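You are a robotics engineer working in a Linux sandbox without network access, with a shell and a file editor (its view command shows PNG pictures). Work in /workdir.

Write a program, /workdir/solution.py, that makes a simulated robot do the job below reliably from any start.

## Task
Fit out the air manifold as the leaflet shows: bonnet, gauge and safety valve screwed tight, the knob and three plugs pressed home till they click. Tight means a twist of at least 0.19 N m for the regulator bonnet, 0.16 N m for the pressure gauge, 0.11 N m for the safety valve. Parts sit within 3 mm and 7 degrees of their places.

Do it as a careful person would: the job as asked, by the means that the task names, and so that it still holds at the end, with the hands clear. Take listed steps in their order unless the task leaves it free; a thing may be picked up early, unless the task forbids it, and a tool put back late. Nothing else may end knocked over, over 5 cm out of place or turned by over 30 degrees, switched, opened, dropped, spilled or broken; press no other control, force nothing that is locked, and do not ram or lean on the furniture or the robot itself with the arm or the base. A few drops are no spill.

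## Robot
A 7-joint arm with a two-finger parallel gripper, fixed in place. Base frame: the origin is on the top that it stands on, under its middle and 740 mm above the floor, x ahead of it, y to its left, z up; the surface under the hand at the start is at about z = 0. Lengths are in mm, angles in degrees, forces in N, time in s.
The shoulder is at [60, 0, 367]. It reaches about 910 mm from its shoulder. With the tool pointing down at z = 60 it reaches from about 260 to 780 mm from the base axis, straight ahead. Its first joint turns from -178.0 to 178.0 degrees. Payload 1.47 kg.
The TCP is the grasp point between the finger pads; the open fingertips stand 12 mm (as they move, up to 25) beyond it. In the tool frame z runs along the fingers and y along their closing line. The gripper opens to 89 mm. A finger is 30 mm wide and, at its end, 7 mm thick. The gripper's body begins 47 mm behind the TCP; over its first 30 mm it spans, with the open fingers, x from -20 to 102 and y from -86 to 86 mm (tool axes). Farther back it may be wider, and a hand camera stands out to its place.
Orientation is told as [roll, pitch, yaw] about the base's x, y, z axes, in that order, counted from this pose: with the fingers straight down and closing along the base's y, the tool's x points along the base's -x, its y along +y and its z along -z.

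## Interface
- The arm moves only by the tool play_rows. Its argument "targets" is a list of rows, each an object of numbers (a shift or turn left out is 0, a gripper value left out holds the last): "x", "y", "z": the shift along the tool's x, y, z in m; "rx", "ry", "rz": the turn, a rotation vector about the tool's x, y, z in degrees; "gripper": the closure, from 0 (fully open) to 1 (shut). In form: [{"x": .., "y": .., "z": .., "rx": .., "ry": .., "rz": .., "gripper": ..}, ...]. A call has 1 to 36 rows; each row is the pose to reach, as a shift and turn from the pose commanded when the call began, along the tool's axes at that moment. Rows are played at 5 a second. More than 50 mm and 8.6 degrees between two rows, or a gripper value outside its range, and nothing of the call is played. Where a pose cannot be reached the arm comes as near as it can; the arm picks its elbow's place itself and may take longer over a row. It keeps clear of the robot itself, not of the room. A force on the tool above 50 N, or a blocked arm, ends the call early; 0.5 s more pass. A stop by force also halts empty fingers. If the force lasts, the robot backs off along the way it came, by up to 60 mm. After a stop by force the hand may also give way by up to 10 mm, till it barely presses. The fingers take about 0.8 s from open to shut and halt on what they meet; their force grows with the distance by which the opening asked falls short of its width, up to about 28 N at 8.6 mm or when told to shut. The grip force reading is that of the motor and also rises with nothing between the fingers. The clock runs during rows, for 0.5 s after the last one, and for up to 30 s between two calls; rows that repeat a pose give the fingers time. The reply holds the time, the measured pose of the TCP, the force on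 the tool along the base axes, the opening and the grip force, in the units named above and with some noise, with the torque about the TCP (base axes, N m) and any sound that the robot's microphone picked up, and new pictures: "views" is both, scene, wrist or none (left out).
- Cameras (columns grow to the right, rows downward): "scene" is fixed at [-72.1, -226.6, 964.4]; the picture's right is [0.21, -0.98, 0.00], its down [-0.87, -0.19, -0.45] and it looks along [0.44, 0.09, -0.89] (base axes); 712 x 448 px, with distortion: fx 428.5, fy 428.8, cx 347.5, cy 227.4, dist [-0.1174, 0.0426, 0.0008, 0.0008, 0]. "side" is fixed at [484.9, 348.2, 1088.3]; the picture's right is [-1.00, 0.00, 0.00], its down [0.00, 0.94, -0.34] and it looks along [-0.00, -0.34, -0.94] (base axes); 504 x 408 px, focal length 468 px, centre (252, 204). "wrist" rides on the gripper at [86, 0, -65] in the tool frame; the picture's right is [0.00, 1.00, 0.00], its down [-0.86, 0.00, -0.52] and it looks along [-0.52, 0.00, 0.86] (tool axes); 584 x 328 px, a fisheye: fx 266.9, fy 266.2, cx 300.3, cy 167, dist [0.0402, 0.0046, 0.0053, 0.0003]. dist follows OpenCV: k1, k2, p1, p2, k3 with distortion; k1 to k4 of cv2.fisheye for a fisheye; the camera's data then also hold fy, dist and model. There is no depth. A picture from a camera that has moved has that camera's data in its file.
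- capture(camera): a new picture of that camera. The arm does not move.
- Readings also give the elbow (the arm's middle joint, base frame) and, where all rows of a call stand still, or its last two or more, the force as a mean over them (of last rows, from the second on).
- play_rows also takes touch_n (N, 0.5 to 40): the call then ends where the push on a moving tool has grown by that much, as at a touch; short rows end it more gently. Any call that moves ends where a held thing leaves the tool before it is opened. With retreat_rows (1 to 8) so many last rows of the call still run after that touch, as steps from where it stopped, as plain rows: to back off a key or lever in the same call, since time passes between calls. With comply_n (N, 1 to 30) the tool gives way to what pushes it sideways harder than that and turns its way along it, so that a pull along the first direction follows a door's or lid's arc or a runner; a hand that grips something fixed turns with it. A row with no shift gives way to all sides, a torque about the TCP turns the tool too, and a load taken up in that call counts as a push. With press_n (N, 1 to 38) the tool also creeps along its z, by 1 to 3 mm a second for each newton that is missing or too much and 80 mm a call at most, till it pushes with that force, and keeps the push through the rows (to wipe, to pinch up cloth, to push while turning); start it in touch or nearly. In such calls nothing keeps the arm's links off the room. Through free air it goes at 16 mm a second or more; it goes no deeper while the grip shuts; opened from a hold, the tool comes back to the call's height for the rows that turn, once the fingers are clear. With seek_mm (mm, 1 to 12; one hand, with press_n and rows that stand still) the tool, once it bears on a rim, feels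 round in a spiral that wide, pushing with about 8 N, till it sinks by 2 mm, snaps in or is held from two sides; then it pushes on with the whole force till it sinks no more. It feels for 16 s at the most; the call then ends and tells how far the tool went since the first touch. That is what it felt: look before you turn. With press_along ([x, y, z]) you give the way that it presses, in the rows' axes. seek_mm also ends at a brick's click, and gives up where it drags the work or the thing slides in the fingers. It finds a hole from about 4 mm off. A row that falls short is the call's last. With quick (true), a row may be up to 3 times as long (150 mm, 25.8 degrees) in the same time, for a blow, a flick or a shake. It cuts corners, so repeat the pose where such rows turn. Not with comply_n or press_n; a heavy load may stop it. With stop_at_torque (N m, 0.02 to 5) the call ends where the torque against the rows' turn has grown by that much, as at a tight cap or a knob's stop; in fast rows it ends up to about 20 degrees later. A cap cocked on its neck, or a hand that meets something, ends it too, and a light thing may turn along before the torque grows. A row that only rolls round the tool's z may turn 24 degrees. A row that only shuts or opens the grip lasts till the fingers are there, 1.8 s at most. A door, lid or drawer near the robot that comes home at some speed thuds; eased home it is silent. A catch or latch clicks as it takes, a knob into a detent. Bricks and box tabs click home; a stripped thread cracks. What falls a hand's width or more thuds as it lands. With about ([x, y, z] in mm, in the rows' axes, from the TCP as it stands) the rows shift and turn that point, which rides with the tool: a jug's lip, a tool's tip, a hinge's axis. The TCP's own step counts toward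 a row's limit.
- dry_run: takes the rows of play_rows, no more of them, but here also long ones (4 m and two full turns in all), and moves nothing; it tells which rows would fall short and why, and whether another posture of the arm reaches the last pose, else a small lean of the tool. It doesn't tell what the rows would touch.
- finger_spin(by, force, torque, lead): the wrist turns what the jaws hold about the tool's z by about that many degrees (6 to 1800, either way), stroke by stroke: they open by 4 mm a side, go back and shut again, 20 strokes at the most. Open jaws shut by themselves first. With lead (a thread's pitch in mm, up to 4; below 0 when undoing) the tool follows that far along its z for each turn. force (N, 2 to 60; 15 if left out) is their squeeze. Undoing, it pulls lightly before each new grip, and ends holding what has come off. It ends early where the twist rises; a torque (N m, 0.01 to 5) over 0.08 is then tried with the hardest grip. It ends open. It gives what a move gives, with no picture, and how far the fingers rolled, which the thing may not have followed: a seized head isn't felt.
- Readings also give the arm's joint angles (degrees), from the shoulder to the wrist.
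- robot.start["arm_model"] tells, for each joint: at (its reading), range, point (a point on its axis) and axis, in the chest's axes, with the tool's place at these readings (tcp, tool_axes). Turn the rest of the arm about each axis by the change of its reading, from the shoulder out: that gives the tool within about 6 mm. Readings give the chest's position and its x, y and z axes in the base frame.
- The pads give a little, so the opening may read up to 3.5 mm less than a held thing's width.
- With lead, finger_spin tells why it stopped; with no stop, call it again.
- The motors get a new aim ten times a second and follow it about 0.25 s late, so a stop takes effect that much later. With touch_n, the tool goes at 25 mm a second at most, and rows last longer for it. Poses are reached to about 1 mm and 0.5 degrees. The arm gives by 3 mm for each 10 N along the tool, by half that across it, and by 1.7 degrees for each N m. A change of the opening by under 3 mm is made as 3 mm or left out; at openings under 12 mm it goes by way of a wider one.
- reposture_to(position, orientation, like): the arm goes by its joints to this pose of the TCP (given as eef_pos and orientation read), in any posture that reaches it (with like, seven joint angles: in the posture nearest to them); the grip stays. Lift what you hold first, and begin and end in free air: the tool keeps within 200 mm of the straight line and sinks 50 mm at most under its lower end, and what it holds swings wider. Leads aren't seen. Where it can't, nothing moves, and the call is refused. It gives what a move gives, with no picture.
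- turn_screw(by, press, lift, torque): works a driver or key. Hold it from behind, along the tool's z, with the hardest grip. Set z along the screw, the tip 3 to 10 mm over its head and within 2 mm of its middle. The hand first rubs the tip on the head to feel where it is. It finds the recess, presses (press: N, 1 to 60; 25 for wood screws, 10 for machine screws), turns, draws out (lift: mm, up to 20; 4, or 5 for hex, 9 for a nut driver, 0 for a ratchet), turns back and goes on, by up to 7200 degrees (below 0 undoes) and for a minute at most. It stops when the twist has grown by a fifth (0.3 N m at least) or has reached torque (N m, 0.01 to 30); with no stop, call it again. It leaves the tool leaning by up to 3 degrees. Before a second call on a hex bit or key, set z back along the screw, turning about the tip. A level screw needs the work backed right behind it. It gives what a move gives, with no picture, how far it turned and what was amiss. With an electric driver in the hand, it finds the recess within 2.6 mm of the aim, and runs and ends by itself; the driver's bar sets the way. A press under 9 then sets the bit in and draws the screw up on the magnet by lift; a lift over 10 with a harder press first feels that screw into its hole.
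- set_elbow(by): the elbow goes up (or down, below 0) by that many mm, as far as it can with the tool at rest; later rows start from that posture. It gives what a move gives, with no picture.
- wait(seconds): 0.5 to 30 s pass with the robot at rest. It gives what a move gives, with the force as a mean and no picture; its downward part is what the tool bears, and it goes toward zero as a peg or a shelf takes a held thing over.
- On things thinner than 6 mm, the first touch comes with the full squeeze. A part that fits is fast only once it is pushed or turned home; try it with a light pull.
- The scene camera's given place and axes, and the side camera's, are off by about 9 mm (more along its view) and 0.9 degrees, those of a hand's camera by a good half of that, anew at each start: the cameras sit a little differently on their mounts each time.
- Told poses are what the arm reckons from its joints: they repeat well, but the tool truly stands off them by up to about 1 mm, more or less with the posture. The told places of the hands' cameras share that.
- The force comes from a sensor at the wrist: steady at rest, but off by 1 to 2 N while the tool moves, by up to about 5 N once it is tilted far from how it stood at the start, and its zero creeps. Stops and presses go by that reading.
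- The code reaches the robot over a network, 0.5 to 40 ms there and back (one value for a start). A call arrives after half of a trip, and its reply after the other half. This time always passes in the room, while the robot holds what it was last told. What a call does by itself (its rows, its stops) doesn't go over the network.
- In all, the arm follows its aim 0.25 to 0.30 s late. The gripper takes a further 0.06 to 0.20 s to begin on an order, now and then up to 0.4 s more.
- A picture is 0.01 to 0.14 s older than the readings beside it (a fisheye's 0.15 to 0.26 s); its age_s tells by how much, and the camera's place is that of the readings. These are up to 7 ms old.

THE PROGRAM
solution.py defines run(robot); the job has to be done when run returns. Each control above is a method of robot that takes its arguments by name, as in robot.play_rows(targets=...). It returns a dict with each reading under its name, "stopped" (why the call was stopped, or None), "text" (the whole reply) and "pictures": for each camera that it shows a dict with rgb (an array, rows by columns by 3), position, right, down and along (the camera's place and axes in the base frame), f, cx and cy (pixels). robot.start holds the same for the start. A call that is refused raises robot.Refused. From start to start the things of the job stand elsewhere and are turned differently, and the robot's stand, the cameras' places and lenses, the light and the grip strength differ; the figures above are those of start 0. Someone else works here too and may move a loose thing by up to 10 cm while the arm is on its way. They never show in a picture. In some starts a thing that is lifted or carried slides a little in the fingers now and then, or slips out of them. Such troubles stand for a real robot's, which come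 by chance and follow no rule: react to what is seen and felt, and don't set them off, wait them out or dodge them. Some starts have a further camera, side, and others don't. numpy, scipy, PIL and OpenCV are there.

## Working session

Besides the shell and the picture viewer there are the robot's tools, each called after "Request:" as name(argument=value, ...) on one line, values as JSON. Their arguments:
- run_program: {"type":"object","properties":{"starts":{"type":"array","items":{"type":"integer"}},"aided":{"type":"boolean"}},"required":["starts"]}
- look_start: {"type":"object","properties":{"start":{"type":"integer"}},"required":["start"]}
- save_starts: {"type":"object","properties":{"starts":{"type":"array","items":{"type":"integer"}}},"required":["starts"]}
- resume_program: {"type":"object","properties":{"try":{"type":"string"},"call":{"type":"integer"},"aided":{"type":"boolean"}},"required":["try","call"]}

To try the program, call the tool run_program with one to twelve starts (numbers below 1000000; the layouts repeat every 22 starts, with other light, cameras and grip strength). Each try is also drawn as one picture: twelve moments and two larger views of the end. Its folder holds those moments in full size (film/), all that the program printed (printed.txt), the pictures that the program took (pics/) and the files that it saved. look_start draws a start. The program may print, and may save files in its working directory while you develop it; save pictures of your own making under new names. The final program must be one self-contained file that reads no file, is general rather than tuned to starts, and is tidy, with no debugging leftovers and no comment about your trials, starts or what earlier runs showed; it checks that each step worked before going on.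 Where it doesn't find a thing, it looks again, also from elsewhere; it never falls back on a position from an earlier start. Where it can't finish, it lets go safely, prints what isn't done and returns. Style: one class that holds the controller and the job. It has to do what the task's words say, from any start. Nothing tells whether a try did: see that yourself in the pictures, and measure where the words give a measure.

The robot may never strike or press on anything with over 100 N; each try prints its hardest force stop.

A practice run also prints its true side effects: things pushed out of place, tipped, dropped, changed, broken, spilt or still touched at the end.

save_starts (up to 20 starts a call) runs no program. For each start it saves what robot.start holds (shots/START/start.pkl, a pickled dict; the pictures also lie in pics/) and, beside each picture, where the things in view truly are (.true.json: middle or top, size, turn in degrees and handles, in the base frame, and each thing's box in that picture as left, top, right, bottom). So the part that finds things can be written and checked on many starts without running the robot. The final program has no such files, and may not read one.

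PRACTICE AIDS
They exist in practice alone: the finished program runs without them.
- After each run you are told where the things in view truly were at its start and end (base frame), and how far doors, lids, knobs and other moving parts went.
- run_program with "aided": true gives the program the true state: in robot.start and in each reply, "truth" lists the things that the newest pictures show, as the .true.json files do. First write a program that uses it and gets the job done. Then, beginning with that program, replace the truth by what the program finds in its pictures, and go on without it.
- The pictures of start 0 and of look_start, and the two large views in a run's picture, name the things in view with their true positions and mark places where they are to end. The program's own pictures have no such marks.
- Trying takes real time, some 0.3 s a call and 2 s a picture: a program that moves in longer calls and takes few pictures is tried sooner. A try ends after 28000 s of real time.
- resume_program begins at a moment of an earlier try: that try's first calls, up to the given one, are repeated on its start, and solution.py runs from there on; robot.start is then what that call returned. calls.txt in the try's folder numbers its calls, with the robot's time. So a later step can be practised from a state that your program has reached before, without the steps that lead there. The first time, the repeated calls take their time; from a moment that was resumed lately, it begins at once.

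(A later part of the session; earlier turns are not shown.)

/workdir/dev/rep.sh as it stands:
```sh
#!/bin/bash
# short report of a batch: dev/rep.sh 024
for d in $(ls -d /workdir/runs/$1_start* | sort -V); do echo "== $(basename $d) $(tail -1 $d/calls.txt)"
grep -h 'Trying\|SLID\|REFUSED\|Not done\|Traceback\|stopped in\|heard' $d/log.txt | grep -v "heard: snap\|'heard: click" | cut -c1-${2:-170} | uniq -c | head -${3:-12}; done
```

Request:
run_program(starts=[76,77,78,80,81,82,83,84,85,86,91,93], aided=true)

```text
start 76: the program ran to its end; ended at 1622 s after 1130 calls; force stops 0; side effects: none; picture: runs/034_start76/film.png
truly, at the start (base frame, mm): valve poppet middle [770.0, 173.0, 18.0], turned -24.0 degrees; nylon piston middle [303.0, 235.0, 13.0], turned -63.0 degrees; coil spring middle [534.0, 434.0, 14.0], turned 112.0 degrees; spring seat middle [676.0, 363.0, 9.0], turned -12.0 degrees; regulator bonnet middle [784.0, 309.0, 21.0], turned -15.0 degrees; regulator knob middle [352.0, 138.0, 10.0], turned -82.0 degrees; pressure gauge middle [461.0, 356.0, 21.0], turned -174.0 degrees; safety valve middle [610.0, 227.0, 11.0], turned 154.0 degrees; blanking plug middle [397.0, -153.0, 9.0], turned 27.0 degrees; blanking plug middle [172.0, -92.0, 9.0], turned -107.0 degrees; blanking plug middle [213.0, 43.0, 9.0], turned 164.0 degrees; leaflet middle [596.0, -185.0, 133.0], turned -138.0 degrees; plug block middle [389.0, -78.0, 12.0], turned -135.0 degrees; drilled block middle [587.0, 120.0, 9.0], turned -135.0 degrees
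truly, at the end (base frame, mm): valve poppet middle [485.0, 187.0, 40.0], turned -127.0 degrees; nylon piston middle [485.0, 187.0, 59.0], turned -137.0 degrees; coil spring middle [485.0, 187.0, 76.0], turned -69.0 degrees; spring seat middle [485.0, 187.0, 90.0], turned -30.0 degrees; regulator bonnet middle [484.0, 187.0, 76.0], turned -17.0 degrees; regulator knob middle [484.0, 187.0, 115.0], turned -157.0 degrees; pressure gauge middle [435.0, 138.0, 45.0], turned 40.0 degrees; safety valve middle [392.0, 95.0, 50.0], turned -44.0 degrees; blanking plug middle [332.0, 35.0, 65.0], turned -30.0 degrees; blanking plug middle [361.0, 64.0, 65.0], turned 121.0 degrees; blanking plug middle [304.0, 7.0, 65.0], turned 62.0 degrees; plug block middle [389.0, -78.0, 12.0], turned -135.0 degrees; drilled block middle [587.0, 120.0, 9.0], turned -135.0 degrees; leaflet middle [596.0, -185.0, 133.0], turned -138.0 degrees
Done: the manifold is fitted out.
 calls 1130 t 1622.0 cpu 147 MB 338

start 77: the program ran to its end; ended at 1595 s after 1131 calls; force stops 0; side effects: none; picture: runs/034_start77/film.png
truly, at the start (base frame, mm): valve poppet middle [687.0, -206.0, 18.0], turned -79.0 degrees; nylon piston middle [661.0, -58.0, 13.0], turned -51.0 degrees; coil spring middle [469.0, 50.0, 14.0], turned -20.0 degrees; spring seat middle [709.0, -69.0, 9.0], turned -94.0 degrees; regulator bonnet middle [725.0, -398.0, 21.0], turned 140.0 degrees; regulator knob middle [434.0, -54.0, 10.0], turned 12.0 degrees; pressure gauge middle [765.0, -225.0, 21.0], turned 41.0 degrees; safety valve middle [233.0, -281.0, 11.0], turned -155.0 degrees; blanking plug middle [148.0, -174.0, 9.0], turned -63.0 degrees; blanking plug middle [561.0, -344.0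, 9.0], turned 142.0 degrees; blanking plug middle [180.0, -227.0, 9.0], turned 103.0 degrees
truly, at the end (base frame, mm): valve poppet middle [575.0, -160.0, 40.0], turned -73.0 degrees; nylon piston middle [576.0, -160.0, 59.0], turned 147.0 degrees; coil spring middle [575.0, -160.0, 76.0], turned -156.0 degrees; spring seat middle [576.0, -160.0, 90.0], turned -144.0 degrees; regulator bonnet middle [575.0, -160.0, 76.0], turned 170.0 degrees; regulator knob middle [575.0, -160.0, 115.0], turned -14.0 degrees; pressure gauge middle [505.0, -160.0, 45.0], turned -117.0 degrees; safety valve middle [445.0, -160.0, 50.0], turned -93.0 degrees; blanking plug middle [320.0, -160.0, 65.0], turned 140.0 degrees; blanking plug middle [400.0, -160.0, 65.0], turned -138.0 degrees; blanking plug middle [360.0, -160.0, 65.0], turned 95.0 degrees; plug block middle [363.0, -295.0, 12.0], turned -168.0 degrees; drilled block middle [600.0, -280.0, 9.0], turned 180.0 degrees; leaflet middle [431.0, -514.0, 133.0], turned 178.0 degrees
Done: the manifold is fitted out.
 calls 1131 t 1594.8 cpu 119 MB 337

start 78: the program ran to its end; ended at 1525 s after 1046 calls; force stops 0; side effects: none; picture: runs/034_start78/film.png
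truly, at the start (base frame, mm): valve poppet middle [446.0, 413.0, 18.0], turned 71.0 degrees; nylon piston middle [687.0, 488.0, 13.0], turned -41.0 degrees; coil spring middle [788.0, 342.0, 14.0], turned 136.0 degrees; spring seat middle [362.0, 421.0, 9.0], turned 64.0 degrees; regulator bonnet middle [402.0, 500.0, 21.0], turned -85.0 degrees; regulator knob middle [175.0, 32.0, 10.0], turned -57.0 degrees; pressure gauge middle [608.0, 219.0, 21.0], turned -154.0 degrees; safety valve middle [441.0, 49.0, 11.0], turned -151.0 degrees; blanking plug middle [400.0, 383.0, 9.0], turned 136.0 degrees; blanking plug middle [276.0, 91.0, 9.0], turned 171.0 degrees; blanking plug middle [550.0, 308.0, 9.0], turned -21.0 degrees; plug block middle [444.0, 109.0, 12.0], turned -140.0 degrees; leaflet middle [701.0, 59.0, 133.0], turned -138.0 degrees; box of wood screws middle [361.0, -361.0, 26.0], turned -129.0 degrees; drilled block middle [617.0, 279.0, 9.0], turned -136.0 degrees
truly, at the end (base frame, mm): valve poppet middle [520.0, 364.0, 40.0], turned -109.0 degrees; nylon piston middle [521.0, 364.0, 59.0], turned 34.0 degrees; coil spring middle [520.0, 365.0, 76.0], turned -149.0 degrees; spring seat middle [520.0, 365.0, 90.0], turned -11.0 degrees; regulator bonnet middle [520.0, 364.0, 76.0], turned -110.0 degrees; regulator knob middle [520.0, 364.0, 115.0], turned -133.0 degrees; pressure gauge middle [470.0, 315.0, 45.0], turned -134.0 degrees; safety valve middle [428.0, 272.0, 50.0], turned -141.0 degrees; blanking plug middle [339.0, 184.0, 65.0], turned 81.0 degrees; blanking plug middle [368.0, 212.0, 65.0], turned -44.0 degrees; blanking plug middle [396.0, 240.0, 65.0], turned -97.0 degrees; plug block middle [444.0, 109.0, 12.0], turned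 -140.0 degrees; drilled block middle [617.0, 279.0, 9.0], turned -136.0 degrees; leaflet middle [701.0, 59.0, 133.0], turned -138.0 degrees
Done: the manifold is fitted out.
 calls 1046 t 1524.7 cpu 120 MB 338

start 80: the program ran to its end; ended at 1941 s after 1338 calls; force stops 0; side effects: none; picture: runs/034_start80/film.png
truly, at the start (base frame, mm): valve poppet middle [620.0, 380.0, 18.0], turned -103.0 degrees; nylon piston middle [677.0, 340.0, 13.0], turned -115.0 degrees; coil spring middle [680.0, 421.0, 14.0], turned 143.0 degrees; spring seat middle [592.0, 32.0, 9.0], turned 157.0 degrees; regulator bonnet middle [587.0, 453.0, 21.0], turned 85.0 degrees; regulator knob middle [350.0, 243.0, 10.0], turned -135.0 degrees; pressure gauge middle [553.0, 335.0, 21.0], turned 178.0 degrees; safety valve middle [561.0, -1.0, 11.0], turned -142.0 degrees; blanking plug middle [328.0, 47.0, 9.0], turned 56.0 degrees; blanking plug middle [499.0, -172.0, 9.0], turned -157.0 degrees; blanking plug middle [410.0, 32.0, 9.0], turned -25.0 degrees; plug block middle [495.0, 28.0, 12.0], turned -135.0 degrees; leaflet middle [767.0, -6.0, 133.0], turned -139.0 degrees
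truly, at the end (base frame, mm): valve poppet middle [591.0, 294.0, 40.0], turned -178.0 degrees; nylon piston middle [591.0, 294.0, 59.0], turned 7.0 degrees; coil spring middle [591.0, 293.0, 76.0], turned -172.0 degrees; spring seat middle [591.0, 293.0, 90.0], turned -42.0 degrees; regulator bonnet middle [590.0, 293.0, 76.0], turned -48.0 degrees; regulator knob middle [590.0, 293.0, 115.0], turned 106.0 degrees; pressure gauge middle [541.0, 244.0, 45.0], turned -71.0 degrees; safety valve middle [499.0, 201.0, 50.0], turned -133.0 degrees; blanking plug middle [438.0, 141.0, 65.0], turned 154.0 degrees; blanking plug middle [410.0, 113.0, 65.0], turned -85.0 degrees; blanking plug middle [467.0, 170.0, 65.0], turned 150.0 degrees; plug block middle [495.0, 28.0, 12.0], turned -135.0 degrees; drilled block middle [693.0, 226.0, 9.0], turned -135.0 degrees; leaflet middle [767.0, -6.0, 133.0], turned -139.0 degrees
Done: the manifold is fitted out.
 calls 1338 t 1941.2 cpu 198 MB 348

start 81: the program ran to its end; ended at 1321 s after 914 calls; force stops 0; side effects: none; picture: runs/034_start81/film.png
truly, at the start (base frame, mm): valve poppet middle [495.0, 229.0, 18.0], turned -77.0 degrees; nylon piston middle [518.0, 270.0, 13.0], turned 120.0 degrees; coil spring middle [561.0, 352.0, 14.0], turned 126.0 degrees; spring seat middle [473.0, 335.0, 9.0], turned -8.0 degrees; regulator bonnet middle [728.0, 345.0, 21.0], turned -106.0 degrees; regulator knob middle [189.0, 32.0, 10.0], turned 14.0 degrees; pressure gauge middle [382.0, 14.0, 21.0], turned 137.0 degrees; safety valve middle [487.0, 125.0, 11.0], turned 29.0 degrees; blanking plug middle [547.0, 3.0, 9.0], turned -29.0 degrees; blanking plug middle [296.0, -85.0, 9.0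], turned 54.0 degrees; blanking plug middle [372.0, -174.0, 9.0], turned 99.0 degrees; drilled block middle [552.0, 85.0, 9.0], turned -135.0 degrees; plug block middle [354.0, -113.0, 12.0], turned -135.0 degrees
truly, at the end (base frame, mm): valve poppet middle [449.0, 152.0, 40.0], turned -167.0 degrees; nylon piston middle [449.0, 152.0, 59.0], turned 105.0 degrees; coil spring middle [449.0, 152.0, 76.0], turned 6.0 degrees; spring seat middle [450.0, 152.0, 90.0], turned -113.0 degrees; regulator bonnet middle [449.0, 152.0, 76.0], turned 65.0 degrees; regulator knob middle [449.0, 152.0, 115.0], turned -106.0 degrees; pressure gauge middle [400.0, 102.0, 45.0], turned 82.0 degrees; safety valve middle [357.0, 60.0, 50.0], turned 97.0 degrees; blanking plug middle [297.0, 0.0, 65.0], turned 136.0 degrees; blanking plug middle [325.0, 28.0, 65.0], turned 89.0 degrees; blanking plug middle [269.0, -28.0, 65.0], turned -131.0 degrees; plug block middle [354.0, -113.0, 12.0], turned -135.0 degrees; leaflet middle [583.0, -166.0, 133.0], turned -134.0 degrees; drilled block middle [552.0, 85.0, 9.0], turned -135.0 degrees
Done: the manifold is fitted out.
 calls 914 t 1320.9 cpu 99 MB 333

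start 82: the program ran to its end; ended at 1572 s after 1107 calls; force stops 0; side effects: none; picture: runs/034_start82/film.png
truly, at the start (base frame, mm): valve poppet middle [724.0, 328.0, 18.0], turned 87.0 degrees; nylon piston middle [561.0, 565.0, 13.0], turned -109.0 degrees; coil spring middle [560.0, 397.0, 14.0], turned -106.0 degrees; spring seat middle [340.0, 166.0, 9.0], turned 76.0 degrees; regulator bonnet middle [280.0, 431.0, 21.0], turned 28.0 degrees; regulator knob middle [437.0, 279.0, 10.0], turned -63.0 degrees; pressure gauge middle [453.0, 540.0, 21.0], turned 132.0 degrees; safety valve middle [390.0, 365.0, 11.0], turned 38.0 degrees; blanking plug middle [361.0, 212.0, 9.0], turned 6.0 degrees; blanking plug middle [229.0, 99.0, 9.0], turned -120.0 degrees; blanking plug middle [361.0, 9.0, 9.0], turned 122.0 degrees; leaflet middle [637.0, 53.0, 133.0], turned -140.0 degrees; plug block middle [389.0, 134.0, 12.0], turned -135.0 degrees; drilled block middle [587.0, 332.0, 9.0], turned -135.0 degrees
truly, at the end (base frame, mm): valve poppet middle [484.0, 399.0, 40.0], turned 42.0 degrees; nylon piston middle [485.0, 400.0, 59.0], turned -139.0 degrees; coil spring middle [485.0, 400.0, 76.0], turned 134.0 degrees; spring seat middle [485.0, 400.0, 90.0], turned 76.0 degrees; regulator bonnet middle [484.0, 399.0, 76.0], turned 155.0 degrees; regulator knob middle [484.0, 399.0, 115.0], turned 171.0 degrees; pressure gauge middle [435.0, 350.0, 45.0], turned 124.0 degrees; safety valve middle [393.0, 308.0, 50.0], turned -45.0 degrees; blanking plug middle [361.0, 276.0, 65.0], turned -26.0 degrees; blanking plug middle [304.0, 219.0, 65.0], turned 42.0 degrees; blanking plug middle [332.0, 247.0, 65.0], turned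 -29.0 degrees; plug block middle [389.0, 134.0, 12.0], turned -135.0 degrees; drilled block middle [587.0, 332.0, 9.0], turned -135.0 degrees; leaflet middle [637.0, 53.0, 133.0], turned -140.0 degrees
Done: the manifold is fitted out.
 calls 1104 t 1571.6 cpu 134 MB 352

start 83: the program ran to its end; ended at 1764 s after 1261 calls; force stops 0; side effects: none; picture: runs/034_start83/film.png
truly, at the start (base frame, mm): valve poppet middle [264.0, 235.0, 18.0], turned 98.0 degrees; nylon piston middle [345.0, 603.0, 13.0], turned -32.0 degrees; coil spring middle [126.0, 413.0, 14.0], turned 91.0 degrees; spring seat middle [237.0, 567.0, 9.0], turned -52.0 degrees; regulator bonnet middle [225.0, 761.0, 21.0], turned 135.0 degrees; regulator knob middle [154.0, -73.0, 10.0], turned -132.0 degrees; pressure gauge middle [265.0, 396.0, 21.0], turned -166.0 degrees; safety valve middle [268.0, 52.0, 11.0], turned -96.0 degrees; blanking plug middle [322.0, -44.0, 9.0], turned -121.0 degrees; blanking plug middle [137.0, 232.0, 9.0], turned -129.0 degrees; blanking plug middle [391.0, 161.0, 9.0], turned -18.0 degrees; plug block middle [330.0, 170.0, 12.0], turned -90.0 degrees; leaflet middle [545.0, 348.0, 133.0], turned -86.0 degrees
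truly, at the end (base frame, mm): valve poppet middle [210.0, 425.0, 40.0], turned 38.0 degrees; nylon piston middle [210.0, 425.0, 59.0], turned -122.0 degrees; coil spring middle [210.0, 425.0, 76.0], turned 2.0 degrees; spring seat middle [210.0, 426.0, 90.0], turned -140.0 degrees; regulator bonnet middle [210.0, 425.0, 76.0], turned 15.0 degrees; regulator knob middle [210.0, 425.0, 115.0], turned 78.0 degrees; pressure gauge middle [210.0, 355.0, 45.0], turned -107.0 degrees; safety valve middle [210.0, 295.0, 50.0], turned -170.0 degrees; blanking plug middle [210.0, 210.0, 65.0], turned 161.0 degrees; blanking plug middle [210.0, 170.0, 65.0], turned 19.0 degrees; blanking plug middle [210.0, 250.0, 65.0], turned 93.0 degrees; plug block middle [330.0, 170.0, 12.0], turned -90.0 degrees; drilled block middle [330.0, 450.0, 9.0], turned -90.0 degrees; leaflet middle [545.0, 348.0, 133.0], turned -86.0 degrees
Done: the manifold is fitted out.
 calls 1253 t 1764.0 cpu 121 MB 337

start 84: the program ran to its end; ended at 1663 s after 1185 calls; force stops 0; side effects: none; picture: runs/034_start84/film.png
truly, at the start (base frame, mm): valve poppet middle [523.0, 175.0, 18.0], turned -105.0 degrees; nylon piston middle [524.0, 537.0, 13.0], turned 32.0 degrees; coil spring middle [683.0, 342.0, 14.0], turned 12.0 degrees; spring seat middle [722.0, 474.0, 9.0], turned 8.0 degrees; regulator bonnet middle [385.0, 511.0, 21.0], turned 119.0 degrees; regulator knob middle [204.0, 229.0, 10.0], turned 11.0 degrees; pressure gauge middle [572.0, 385.0, 21.0], turned -119.0 degrees; safety valve middle [297.0, 10.0, 11.0], turned -117.0 degrees; blanking plug middle [277.0, 122.0, 9.0], turned -133.0 degrees; blanking plug middle [310.0, 286.0, 9.0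], turned -115.0 degrees; blanking plug middle [321.0, 399.0, 9.0], turned -173.0 degrees; leaflet middle [648.0, 89.0, 133.0], turned -138.0 degrees; plug block middle [389.0, 134.0, 12.0], turned -135.0 degrees; drilled block middle [587.0, 332.0, 9.0], turned -135.0 degrees
truly, at the end (base frame, mm): valve poppet middle [484.0, 400.0, 40.0], turned 150.0 degrees; nylon piston middle [485.0, 400.0, 59.0], turned -13.0 degrees; coil spring middle [485.0, 400.0, 76.0], turned 52.0 degrees; spring seat middle [485.0, 400.0, 90.0], turned 127.0 degrees; regulator bonnet middle [484.0, 399.0, 76.0], turned 165.0 degrees; regulator knob middle [484.0, 399.0, 115.0], turned -18.0 degrees; pressure gauge middle [435.0, 350.0, 45.0], turned -51.0 degrees; safety valve middle [393.0, 308.0, 50.0], turned 120.0 degrees; blanking plug middle [361.0, 276.0, 65.0], turned -30.0 degrees; blanking plug middle [332.0, 247.0, 65.0], turned -66.0 degrees; blanking plug middle [304.0, 219.0, 65.0], turned -70.0 degrees; plug block middle [389.0, 134.0, 12.0], turned -135.0 degrees; drilled block middle [587.0, 332.0, 9.0], turned -135.0 degrees; leaflet middle [648.0, 89.0, 133.0], turned -138.0 degrees
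Done: the manifold is fitted out.
 calls 1185 t 1662.7 cpu 138 MB 336

start 85: the program ran to its end; ended at 1434 s after 1004 calls; force stops 0; side effects: none; picture: runs/034_start85/film.png
truly, at the start (base frame, mm): valve poppet middle [513.0, 479.0, 18.0], turned 176.0 degrees; nylon piston middle [540.0, 558.0, 13.0], turned 111.0 degrees; coil spring middle [736.0, 369.0, 14.0], turned -164.0 degrees; spring seat middle [753.0, 422.0, 9.0], turned 29.0 degrees; regulator bonnet middle [396.0, 495.0, 21.0], turned 153.0 degrees; regulator knob middle [335.0, 387.0, 10.0], turned -95.0 degrees; pressure gauge middle [457.0, 380.0, 21.0], turned -98.0 degrees; safety valve middle [479.0, 147.0, 11.0], turned -151.0 degrees; blanking plug middle [308.0, -30.0, 9.0], turned -96.0 degrees; blanking plug middle [492.0, 222.0, 9.0], turned -53.0 degrees; blanking plug middle [344.0, 312.0, 9.0], turned 153.0 degrees; plug block middle [384.0, 112.0, 12.0], turned -133.0 degrees
truly, at the end (base frame, mm): valve poppet middle [520.0, 364.0, 40.0], turned 86.0 degrees; nylon piston middle [520.0, 365.0, 59.0], turned -69.0 degrees; coil spring middle [520.0, 365.0, 76.0], turned 100.0 degrees; spring seat middle [521.0, 365.0, 90.0], turned -46.0 degrees; regulator bonnet middle [520.0, 364.0, 76.0], turned 175.0 degrees; regulator knob middle [520.0, 364.0, 115.0], turned 115.0 degrees; pressure gauge middle [470.0, 315.0, 45.0], turned -151.0 degrees; safety valve middle [428.0, 272.0, 50.0], turned -24.0 degrees; blanking plug middle [340.0, 184.0, 65.0], turned -45.0 degrees; blanking plug middle [396.0, 240.0, 65.0], turned -91.0 degrees; blanking plug middle [368.0, 212.0, 65.0], turned 86.0 degrees; plug block middle [384.0, 112.0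, 12.0], turned -133.0 degrees; drilled block middle [622.0, 297.0, 9.0], turned -135.0 degrees; leaflet middle [710.0, 98.0, 133.0], turned -133.0 degrees
Done: the manifold is fitted out.
 calls 1004 t 1433.5 cpu 107 MB 338

start 86: the program ran to its end; ended at 1522 s after 1061 calls; force stops 0; side effects: none; picture: runs/034_start86/film.png
truly, at the start (base frame, mm): valve poppet middle [619.0, 381.0, 18.0], turned 7.0 degrees; nylon piston middle [484.0, 387.0, 13.0], turned -117.0 degrees; coil spring middle [706.0, 329.0, 14.0], turned -172.0 degrees; spring seat middle [617.0, 278.0, 9.0], turned 123.0 degrees; regulator bonnet middle [370.0, 481.0, 21.0], turned 144.0 degrees; regulator knob middle [221.0, 245.0, 10.0], turned 68.0 degrees; pressure gauge middle [265.0, 454.0, 21.0], turned 51.0 degrees; safety valve middle [215.0, 60.0, 11.0], turned 123.0 degrees; blanking plug middle [399.0, 184.0, 9.0], turned -38.0 degrees; blanking plug middle [402.0, 79.0, 9.0], turned -8.0 degrees; blanking plug middle [85.0, 282.0, 9.0], turned 104.0 degrees; leaflet middle [608.0, 76.0, 133.0], turned -138.0 degrees; plug block middle [309.0, 28.0, 12.0], turned -129.0 degrees; drilled block middle [516.0, 262.0, 9.0], turned -135.0 degrees
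truly, at the end (base frame, mm): valve poppet middle [413.0, 329.0, 40.0], turned -39.0 degrees; nylon piston middle [414.0, 329.0, 59.0], turned -117.0 degrees; coil spring middle [413.0, 328.0, 76.0], turned 179.0 degrees; spring seat middle [414.0, 328.0, 90.0], turned 62.0 degrees; regulator bonnet middle [414.0, 329.0, 76.0], turned 111.0 degrees; regulator knob middle [414.0, 329.0, 115.0], turned 28.0 degrees; pressure gauge middle [364.0, 279.0, 45.0], turned -108.0 degrees; safety valve middle [322.0, 237.0, 50.0], turned 166.0 degrees; blanking plug middle [290.0, 205.0, 65.0], turned 2.0 degrees; blanking plug middle [262.0, 177.0, 65.0], turned 107.0 degrees; blanking plug middle [233.0, 149.0, 65.0], turned 143.0 degrees; plug block middle [309.0, 28.0, 12.0], turned -129.0 degrees; drilled block middle [516.0, 262.0, 9.0], turned -135.0 degrees; leaflet middle [608.0, 76.0, 133.0], turned -138.0 degrees
Done: the manifold is fitted out.
 calls 1054 t 1522.5 cpu 105 MB 337

start 91: the program ran to its end; ended at 1516 s after 1078 calls; force stops 0; side effects: none; picture: runs/034_start91/film.png
truly, at the start (base frame, mm): valve poppet middle [234.0, -391.0, 18.0], turned 142.0 degrees; nylon piston middle [674.0, -363.0, 13.0], turned 6.0 degrees; coil spring middle [467.0, -151.0, 14.0], turned -72.0 degrees; spring seat middle [327.0, -68.0, 9.0], turned 108.0 degrees; regulator bonnet middle [541.0, 6.0, 21.0], turned 151.0 degrees; regulator knob middle [67.0, -179.0, 10.0], turned -114.0 degrees; pressure gauge middle [659.0, -219.0, 21.0], turned -76.0 degrees; safety valve middle [302.0, -347.0, 11.0], turned 89.0 degrees; blanking plug middle [-4.0, -346.0, 9.0], turned 162.0 degrees; blanking plug middle [270.0, -117.0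, 9.0], turned -131.0 degrees; blanking plug middle [215.0, -277.0, 9.0], turned -107.0 degrees
truly, at the end (base frame, mm): valve poppet middle [425.0, -210.0, 40.0], turned 112.0 degrees; nylon piston middle [425.0, -210.0, 59.0], turned 62.0 degrees; coil spring middle [425.0, -210.0, 76.0], turned -147.0 degrees; spring seat middle [425.0, -210.0, 90.0], turned 34.0 degrees; regulator bonnet middle [425.0, -210.0, 76.0], turned 53.0 degrees; regulator knob middle [425.0, -210.0, 115.0], turned 66.0 degrees; pressure gauge middle [355.0, -210.0, 45.0], turned -84.0 degrees; safety valve middle [295.0, -210.0, 50.0], turned -84.0 degrees; blanking plug middle [250.0, -210.0, 65.0], turned -109.0 degrees; blanking plug middle [170.0, -210.0, 65.0], turned 74.0 degrees; blanking plug middle [210.0, -210.0, 65.0], turned -117.0 degrees; plug block middle [170.0, -330.0, 12.0], turned 180.0 degrees; drilled block middle [450.0, -330.0, 9.0], turned 180.0 degrees; leaflet middle [398.0, -548.0, 133.0], turned -177.0 degrees
Done: the manifold is fitted out.
 calls 1077 t 1515.8 cpu 117 MB 337

start 93: the program ran to its end; ended at 1950 s after 1328 calls; force stops 0; side effects: none; picture: runs/034_start93/film.png
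truly, at the start (base frame, mm): valve poppet middle [390.0, 64.0, 18.0], turned -46.0 degrees; nylon piston middle [600.0, 340.0, 13.0], turned -164.0 degrees; coil spring middle [690.0, 362.0, 14.0], turned 41.0 degrees; spring seat middle [597.0, 96.0, 9.0], turned -164.0 degrees; regulator bonnet middle [518.0, 261.0, 21.0], turned -120.0 degrees; regulator knob middle [259.0, 205.0, 10.0], turned -72.0 degrees; pressure gauge middle [414.0, 381.0, 21.0], turned 158.0 degrees; safety valve middle [434.0, -29.0, 11.0], turned -71.0 degrees; blanking plug middle [327.0, 229.0, 9.0], turned -4.0 degrees; blanking plug middle [326.0, 6.0, 9.0], turned -161.0 degrees; blanking plug middle [227.0, -192.0, 9.0], turned 57.0 degrees; plug block middle [371.0, -40.0, 12.0], turned -134.0 degrees; leaflet middle [667.0, -29.0, 133.0], turned -128.0 degrees; drilled block middle [578.0, 174.0, 9.0], turned -130.0 degrees
truly, at the end (base frame, mm): valve poppet middle [449.0, 223.0, 40.0], turned -121.0 degrees; nylon piston middle [449.0, 222.0, 59.0], turned 106.0 degrees; coil spring middle [449.0, 223.0, 76.0], turned -91.0 degrees; spring seat middle [449.0, 223.0, 90.0], turned -126.0 degrees; regulator bonnet middle [449.0, 223.0, 76.0], turned 74.0 degrees; regulator knob middle [449.0, 223.0, 115.0], turned -70.0 degrees; pressure gauge middle [400.0, 173.0, 45.0], turned 158.0 degrees; safety valve middle [422.0, 408.0, 12.0], turned -149.0 degrees; blanking plug middle [327.0, 229.0, 9.0], turned -4.0 degrees; blanking plug middle [370.0, 133.0, 43.0], turned -34.0 degrees; blanking plug middle [266.0, 366.0, 9.0], turned 60.0 degrees; plug block middle [371.0, -40.0, 12.0], turned -134.0 degrees; drilled block middle [578.0, 175.0, 9.0], turned -130.0 degrees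; leaflet middle [667.0, -29.0, 133.0], turned -128.0 degrees
Not done: valve, plug, plug, plug (the valve was not in its place).
 calls 1328 t 1949.8 cpu 199 MB 351
```

```bash
cd /workdir; ls; wc -l src/*; cat mk.sh; dev/rep.sh 034 170 25
```

```text
dev
mk.sh
pics
runs
shots
solution.py
src
start0
  243 src/a_geometry.py
  119 src/b_kit.py
  346 src/c_vision.py
   73 src/cc_grips.py
  314 src/d_motion.py
  166 src/e_scene.py
  143 src/f_plan.py
  203 src/g_hands.py
  138 src/h_job.py
 1745 total
#!/bin/bash
cd /workdir; cat src/*.py $1 > solution.py; python3 -m pyflakes solution.py 2>/dev/null; python3 -c "import ast;ast.parse(open('solution.py').read())"
== 034_start76 1130 1622.0 s play_rows
      1    #216 play_rows stopped in row 6: the held thing left the tool; the commanded pose is now the measured one [] [0.0, -0.4, 0.0]
      1 #205 t310 take(<seat [675.3 363.    9. ] ax[  0   0 100] m0.80> <grip sl0 w24 c6 tipH10> <at [675.3 363.   34.9] q[  31   71    0   43    0   66 -134] op38 c11>) RAISED R
      1 #199 t310 bring(seat 0) RAISED RuntimeError('stopped in row 6: the held thing left the tool; the commanded pose is now the measured one')
      1 Trying again: stopped in row 6: the held thing left the tool; the commanded pose is now the measured one.
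      1     SLID w 23.9 TRUE [302.0, 331.0, 72.0] d[ 0.3 -0.2 -0.5] tilt 90 expect tilt 93 tool [ 0.   0.  -0.6]
      1     SLID w 23.9 TRUE [301.0, 329.0, 69.0] d[-0.2  0.1  0.2] tilt 3 expect tilt 0 tool [-0.3 -0.  -0.1]
      1    #522 play_rows None ['heard: thud'] [-0.2, -0.5, 0.3]
      1 Trying again: sabotage.
      1 Trying again: the gauge was not in its place.
      1 Trying again: the gauge is no longer there.
      1 Trying again: sabotage.
      1 Trying again: the plug was not in its place.
== 034_start77 1131 1594.8 s play_rows
      1 Trying again: sabotage.
      1 Trying again: the poppet was not in its place.
      1 Trying again: sabotage.
      1 Trying again: the piston was not in its place.
      1 Trying again: sabotage.
      1 Trying again: the seat was not in its place.
      1    #536 play_rows None ['heard: thud'] [0.5, -0.3, -0.5]
      1 Trying again: sabotage.
      1 Trying again: the knob was not in its place.
      1 Trying again: the valve is no longer there.
      1     SLID w 22.8 TRUE [169.0, -310.0, 71.0] d[0.9 0.3 0.7] tilt 90 expect tilt 94 tool [1.2 0.1 0.1]
      1     SLID w 22.8 TRUE [445.0, -160.0, 107.0] d[ 0.2 -0.1 -0.7] tilt 4 expect tilt 0 tool [ 0.6 -0.2 -0.2]
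      1    #1082 play_rows None ['heard: thud'] [0.1, -0.1, -0.2]
      1 Trying again: sabotage.
      1     SLID w 18.2 TRUE [320.0, -160.0, 120.0] d[ 0.2 -0.2  0.4] tilt 3 expect tilt 0 tool [-0.2 -0.2  0.3]
== 034_start78 1046 1524.7 s play_rows
      3 Trying again: sabotage.
== 034_start80 1338 1941.2 s play_rows
      1 Trying again: the plug is no longer there.
      1 Trying again: sabotage.
      1 Trying again: the piston was not in its place.
      1     SLID w 27.2 TRUE [774.0, 337.0, 72.0] d[-1.1 -0.8  2. ] tilt 128 expect tilt 90 tool [ 0.5 -0.6  2.3]
      1     SLID w 27.2 TRUE [308.0, 334.0, 72.0] d[-0.2  1.4  1.9] tilt 128 expect tilt 90 tool [0.6 0.6 2.3]
      1 Trying again: the fingers closed on 30.0 mm, which is not the piston.
      1     SLID w 28.0 TRUE [308.0, 332.0, 72.0] d[-0.2  0.   1.2] tilt 128 expect tilt 117 tool [-0.1 -0.1  1.2]
      1     SLID w 28.0 TRUE [307.0, 336.0, 73.0] d[ 0.7 -0.9  0.9] tilt 102 expect tilt 90 tool [-0.4 -0.5  1.3]
      1 Trying again: sabotage.
      1 Trying again: the seat was not in its place.
      1 Trying again: the seat has moved.
      1     SLID w 23.6 TRUE [308.0, 335.0, 71.0] d[ 0.7 -0.2  0.4] tilt 90 expect tilt 84 tool [-0.2 -0.2  0.8]
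      1     SLID w 23.6 TRUE [308.0, 336.0, 68.0] d[0.3 0.3 0.6] tilt 6 expect tilt 0 tool [-0.4 -0.4  0.5]
      1 Trying again: sabotage.
      1 Trying again: the valve was not in its place.
      1 Trying again: sabotage.
== 034_start81 914 1320.9 s play_rows
      1    #772 play_rows None ['heard: thud'] [0.0, 0.4, 0.1]
      1 Trying again: sabotage.
== 034_start82 1104 1571.6 s play_rows
      3 Trying again: no grip fits the plug.
      1    #483 play_rows None ['heard: thud'] [0.0, 0.4, 0.2]
      1 Trying again: sabotage.
      1 Trying again: the knob was not in its place.
      1 Trying again: the knob has moved.
      1     SLID w 17.6 TRUE [365.0, 204.0, 69.0] d[-4.8  8.   0. ] tilt 89 expect tilt 90 tool [9.1 1.8 0.1]
      1     SLID w 17.6 TRUE [234.0, 421.0, 69.0] d[-4.6 -7.5 -0.1] tilt 89 expect tilt 90 tool [ 8.6  2.  -0.2]
      3    REFUSED reposture_to it found no way there; nothing moved
      1    #1011 play_rows None ['heard: thud'] [0.0, 0.8, 0.7]
      1 Trying again: sabotage.
      1     SLID w 17.6 TRUE [304.0, 219.0, 119.0] d[ 0.7 -0.3  2. ] tilt 0 expect tilt 0 tool [ 1.9 -0.5  0.8]
== 034_start83 1253 1764.0 s play_rows
      2    REFUSED reposture_to it found no way there; nothing moved
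      1 Trying again: sabotage.
      1 Trying again: the spring was not in its place.
      3    REFUSED reposture_to it found no way there; nothing moved
      1 Trying again: sabotage.
      1 Trying again: the seat was not in its place.
      1     SLID w 36.9 TRUE [98.0, 595.0, 104.0] d[-0.3 -0.5 -2.1] tilt 1 expect tilt 0 tool [ 1.7  0.5 -1.3]
      1     SLID w 38.7 TRUE [100.0, 595.0, 72.0] d[-1.7 -0.2 -2. ] tilt 0 expect tilt 0 tool [ 0.  -0.2 -2.6]
      1 Trying again: sabotage.
      1 Trying again: the gauge was not in its place.
      1    #843 play_rows stopped in row 6: the held thing left the tool; the commanded pose is now the measured one [] [0.2, -0.8, 0.1]
      1 #832 t1191 take(<valve [268.2  52.7  11.5] ax[-10 -99  -7] m0.81> <grip sl50 w23.0 c54 tipH20> <at [267.2  42.   30.1] q[-22   6   0 167  68  46   8] op37.0 c16>) RAISED 
      1 #824 t1191 bring(valve 130) RAISED RuntimeError('stopped in row 6: the held thing left the tool; the commanded pose is now the measured one')
      1 Trying again: stopped in row 6: the held thing left the tool; the commanded pose is now the measured one.
      1    REFUSED reposture_to it found no way there; nothing moved
      1    #1022 play_rows None ['heard: thud'] [-0.1, -0.3, -0.1]
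      1 Trying again: sabotage.
      1 Trying again: the plug was not in its place.
      1    REFUSED reposture_to it found no way there; nothing moved
      1 Trying again: sabotage.
      1 Trying again: the plug was not in its place.
      1    REFUSED reposture_to it found no way there; nothing moved
      1     SLID w 17.7 TRUE [101.0, 595.0, 71.0] d[-1.5 -0.3 -1.5] tilt 91 expect tilt 90 tool [ 1.2 -0.3 -1.8]
== 034_start84 1185 1662.7 s play_rows
      1 Trying again: sabotage.
      1 Trying again: the spring was not in its place.
      1    #315 play_rows None ['heard: thud'] [0.6, 1.0, -0.4]
      1 Trying again: sabotage.
      1 Trying again: the fingers closed on 18.0 mm, which is not the seat.
      1     SLID w 24.1 TRUE [258.0, 497.0, 72.0] d[-1.   1.1  0. ] tilt 90 expect tilt 94 tool [ 1.2  0.5 -0.7]
      1     SLID w 24.1 TRUE [259.0, 499.0, 70.0] d[-0.8  0.1 -1.3] tilt 4 expect tilt 0 tool [ 1.5 -0.3 -0. ]
      1 Trying again: sabotage.
      1 Trying again: the plug was not in its place.
      1 Trying again: sabotage.
      1 Trying again: the plug was not in its place.
      1 Trying again: no grip fits the plug.
== 034_start85 1004 1433.5 s play_rows
      3 Trying again: sabotage.
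      1    #520 play_rows None ['heard: thud'] [0.1, 0.1, 0.4]
      1 Trying again: sabotage.
      1 Trying again: the gauge was not in its place.
== 034_start86 1054 1522.5 s play_rows
      1 Trying again: sabotage.
      1     SLID w 19.4 TRUE [160.0, 398.0, 75.0] d[-1.8  1.  -0.7] tilt 179 expect tilt 0 tool [-1.8 -1.   0.6]
      1     SLID w 19.4 TRUE [160.0, 398.0, 74.0] d[-1.2 -0.  -0.2] tilt 180 expect tilt 0 tool [-1.2 -0.  -0.2]
      1     SLID w 19.4 TRUE [413.0, 329.0, 126.0] d[-0.1 -0.3 -0.9] tilt 180 expect tilt 0 tool [ 0.2 -0.2 -0.9]
      1     SLID w 38.2 TRUE [160.0, 399.0, 104.0] d[-2.1  0.1 -1.8] tilt 0 expect tilt 0 tool [-2.7 -0.1  0.5]
      1    #388 play_rows None ['heard: thud'] [0.0, -0.3, 0.3]
      1 Trying again: sabotage.
      1 Trying again: the knob was not in its place.
      1 Trying again: the fingers closed on 0.0 mm, which is not the knob.
      7    REFUSED reposture_to it found no way there; nothing moved
      1 Trying again: the arm fell short.
      1     SLID w 22.7 TRUE [231.0, 413.0, 73.0] d[-2.3 -0.5 -1.2] tilt 94 expect tilt 94 tool [ 2.5 -0.5 -0.5]
      1     SLID w 22.7 TRUE [323.0, 235.0, 106.0] d[-1.7  1.4 -0.9] tilt 1 expect tilt 0 tool [-2.1 -0.4  1.1]
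      1     SLID w 18.0 TRUE [289.0, 206.0, 121.0] d[ 0.6 -1.4 -1.6] tilt 2 expect tilt 0 tool [-1.9 -1.2 -0. ]
      1     SLID w 17.6 TRUE [262.0, 174.0, 120.0] d[-0.6  2.  -0.3] tilt 1 expect tilt 0 tool [-1.5 -0.5  1.4]
== 034_start91 1077 1515.8 s play_rows
      1 Trying again: the piston is no longer there.
      1    #442 play_rows None ['heard: thud'] [-0.1, 0.0, 0.1]
      1 Trying again: sabotage.
      1 Trying again: the gauge was not in its place.
      1 Trying again: sabotage.
      1 Trying again: the plug was not in its place.
      3 Trying again: the fingers met something beside the plug.
      1    #955 play_rows None ['heard: thud'] [-0.4, -1.0, 0.3]
      1 Trying again: sabotage.
      1     SLID w 18.4 TRUE [210.0, -210.0, 120.0] d[0.4 0.  0.9] tilt 3 expect tilt 0 tool [0.6 0.4 0.6]
      1    REFUSED reposture_to it found no way there; nothing moved
== 034_start93 1328 1949.8 s play_rows
      1 Trying again: sabotage.
      1     SLID w 36.9 TRUE [379.0, 477.0, 104.0] d[-0.4  0.5 -2.3] tilt 0 expect tilt 0 tool [ 2.3  0.2 -0.7]
      1 Trying again: sabotage.
      2     SLID w 28.1  expect tilt 90 tool 
      1     SLID w 19.6  expect tilt 90 tool 
      1     SLID w 19.6  expect tilt 0 tool 
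      2     SLID w 20.4  expect tilt 0 tool 
      1     SLID w 12.8  expect tilt 180 tool 
      1    #347 play_rows None ['heard: thud'] [-1.7, -0.7, -1.4]
      1 Trying again: sabotage.
      3 Trying again: the fingers closed on 18.0 mm, which is not the seat.
      2     SLID w 23.6  expect tilt 56 tool 
      1     SLID w 24.0  expect tilt 56 tool 
      1     SLID w 24.0  expect tilt 0 tool 
      1     SLID w 37.2  expect tilt 0 tool 
      1    #556 play_rows None ['heard: thud'] [-0.2, -0.3, -1.1]
      1 Trying again: sabotage.
      1 Trying again: the bonnet was not in its place.
      1     SLID w 37.6  expect tilt 95 tool 
      1     SLID w 37.6  expect tilt 0 tool 
      2     SLID w 37.2  expect tilt 0 tool 
      1     SLID w 38.8  expect tilt 0 tool 
      1 Trying again: sabotage.
      1 Trying again: the knob was not in its place.
      1     SLID w 38.8  expect tilt 180 tool 
```

```bash
cd /workdir; cat src/h_job.py
```

```text
    # ------------------------------------------------------------------------------ the job

    def carry(self, part, x, patience=100):
        """Takes a part and puts it in its place, or down on the bench where it needs a new grip."""
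        grip, pick, drop = self.plan(part, self.at(x, 0, 0), patience)
        self.take(part, grip, pick)
        if not drop.final:
            return self.put_down(drop)
        try:
            self.put_in(drop)
        finally:
            self.fitted.append(standing(part.kind, self.at(x, 0, FEET[part.kind][2])))

    def bring(self, kind, x):
        """Finds a part and gets it into its place."""
        for count in range(1, 7):
            self.carry(self.find(kind, self.position), x, 100 * count)
            if len(self.fitted) > self.done:
                return
        raise RuntimeError(f"the {kind} could not be stood up")

    def secure(self, part):
        """Checks by touch that the part which was put in last is in its place, and makes it fast."""
        missed, entered, home = FEET[part.kind]
        excess = self.touch_top(part)
        if not -2.5 < excess < entered - home + min(3, 0.6 * (missed - entered)):
            self.leave()
            self.fitted.pop()
            if abs(home + excess - missed) < 4:
                self.carry(standing(part.kind, along(part, excess)), STEPS[self.done][1])
            raise RuntimeError(f"the {part.kind} was not in its place")
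        if part.kind in PRESSED and not (self.press(part) or self.press(part)):
            raise RuntimeError(f"the {part.kind} does not click home")
        self.leave()
        if part.kind in TIGHT:
            twist = self.screw(part, excess)
            self.leave()
            if twist < 1.15 * TIGHT[part.kind] or abs(self.touch_top(part)) > 1.5:
                raise RuntimeError(f"the {part.kind} is not screwed tight")
            self.leave()
        self.done += 1

    def clear_manifold(self):
        """Moves parts away that could not be taken once others are fitted beside them."""
        for guess in list(self.loose):
            x, y, _ = (guess.middle - self.origin) @ turn(UP, self.yaw)
            last = max(index for index, (kind, _) in enumerate(STEPS) if kind == guess.kind)
            nearer = guess.middle + 2.5 * unit(self.at(np.clip(x, 0, FITTINGS[-1]), 0, guess.middle[2]) - guess.middle)
            if last and -90 < x < 330 and abs(y) < 90 and self.hemmed_in(guess, nearer, last):
                for _ in range(3):
                    try:
                        part = self.find(guess.kind, guess.middle)
                        grip, pick, drop = self.plan(part, None, 100)
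                        self.take(part, grip, pick)
                        self.put_down(drop)
                        break
                    except RuntimeError as trouble:
                        self.recover(trouble)

    def hemmed_in(self, part, middle, index):
        """Whether a part with its middle here could not go straight to its place after the steps before this one."""
        self.fitted = [standing(kind, self.at(x, 0, FEET[kind][2])) for kind, x in STEPS[:index]]
        seen, part.middle = part.middle, middle
        try:
            return not self.plan(part, self.at(STEPS[index][1], 0, 0), 100)[2].final
        except RuntimeError:
            return True
        finally:
            self.fitted, part.middle = [], seen

    def free_hand(self):
        """Gets the hand clear and empty after a step has failed."""
        if self.opening < 5:
            self.hold = None
        elif not self.hold and self.reply["grip_force"] > 8:
            self.grip(self.opening + 9)
        self.leave()
        if self.hold:
            held, solids = self.hold.held, self.solids()
            part = part_at(held.kind, self.position + self.axes @ held.middle, self.axes @ held.axis)
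            drops = (self.drop_for(self.hold, goal, solids) for goal in self.goals_for(part, None, solids))
            self.put_down(next(filter(None, drops), None) or self.way_back)

    def recover(self, trouble):
        """Frees the hand; the top of an open stack is to be checked again."""
        print(f"Trying again: {trouble}.")
        for _ in range(5):
            with contextlib.suppress(RuntimeError):
                self.free_hand()
                break
        if self.hold:
            raise RuntimeError(f"the {self.hold.held.kind} could not be put down")
        self.done = min(self.done, len(self.fitted))
        if 0 < self.done == len(self.fitted) <= len(STACKED):
            self.done -= 1

    def prepare(self):
        self.find_manifold()
        self.find_leaflet()
        self.calibrate()
        self.survey()
        self.clear_manifold()

    def assemble(self):
        """Works through the leaflet's steps, trying each one again where it fails."""
        failures = [0] * len(STEPS)
        while self.done < len(STEPS):
            step = self.done
            try:
                if step < len(self.fitted):
                    self.secure(self.fitted[step])
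                else:
                    if failures[step] % 3 == 2:
                        self.survey()
                    self.bring(*STEPS[step])
            except RuntimeError as trouble:
                self.recover(trouble)
                failures[step] += 1
                if failures[step] > 8:
                    raise

    def run(self):
        try:
            self.prepare()
            self.assemble()
            print("Done: the manifold is fitted out.")
        except RuntimeError as trouble:
            print(f"Not done: {', '.join(kind for kind, _ in STEPS[self.done:])} ({trouble}).")
        with contextlib.suppress(RuntimeError):
            if self.hold:
                self.feel(self.position * [1, 1, 0], 4, 10)
                self.grip(self.opening + 12)
            self.move(self.position + 60 * UP)


def run(robot):
    ManifoldFitter(robot).run()
```

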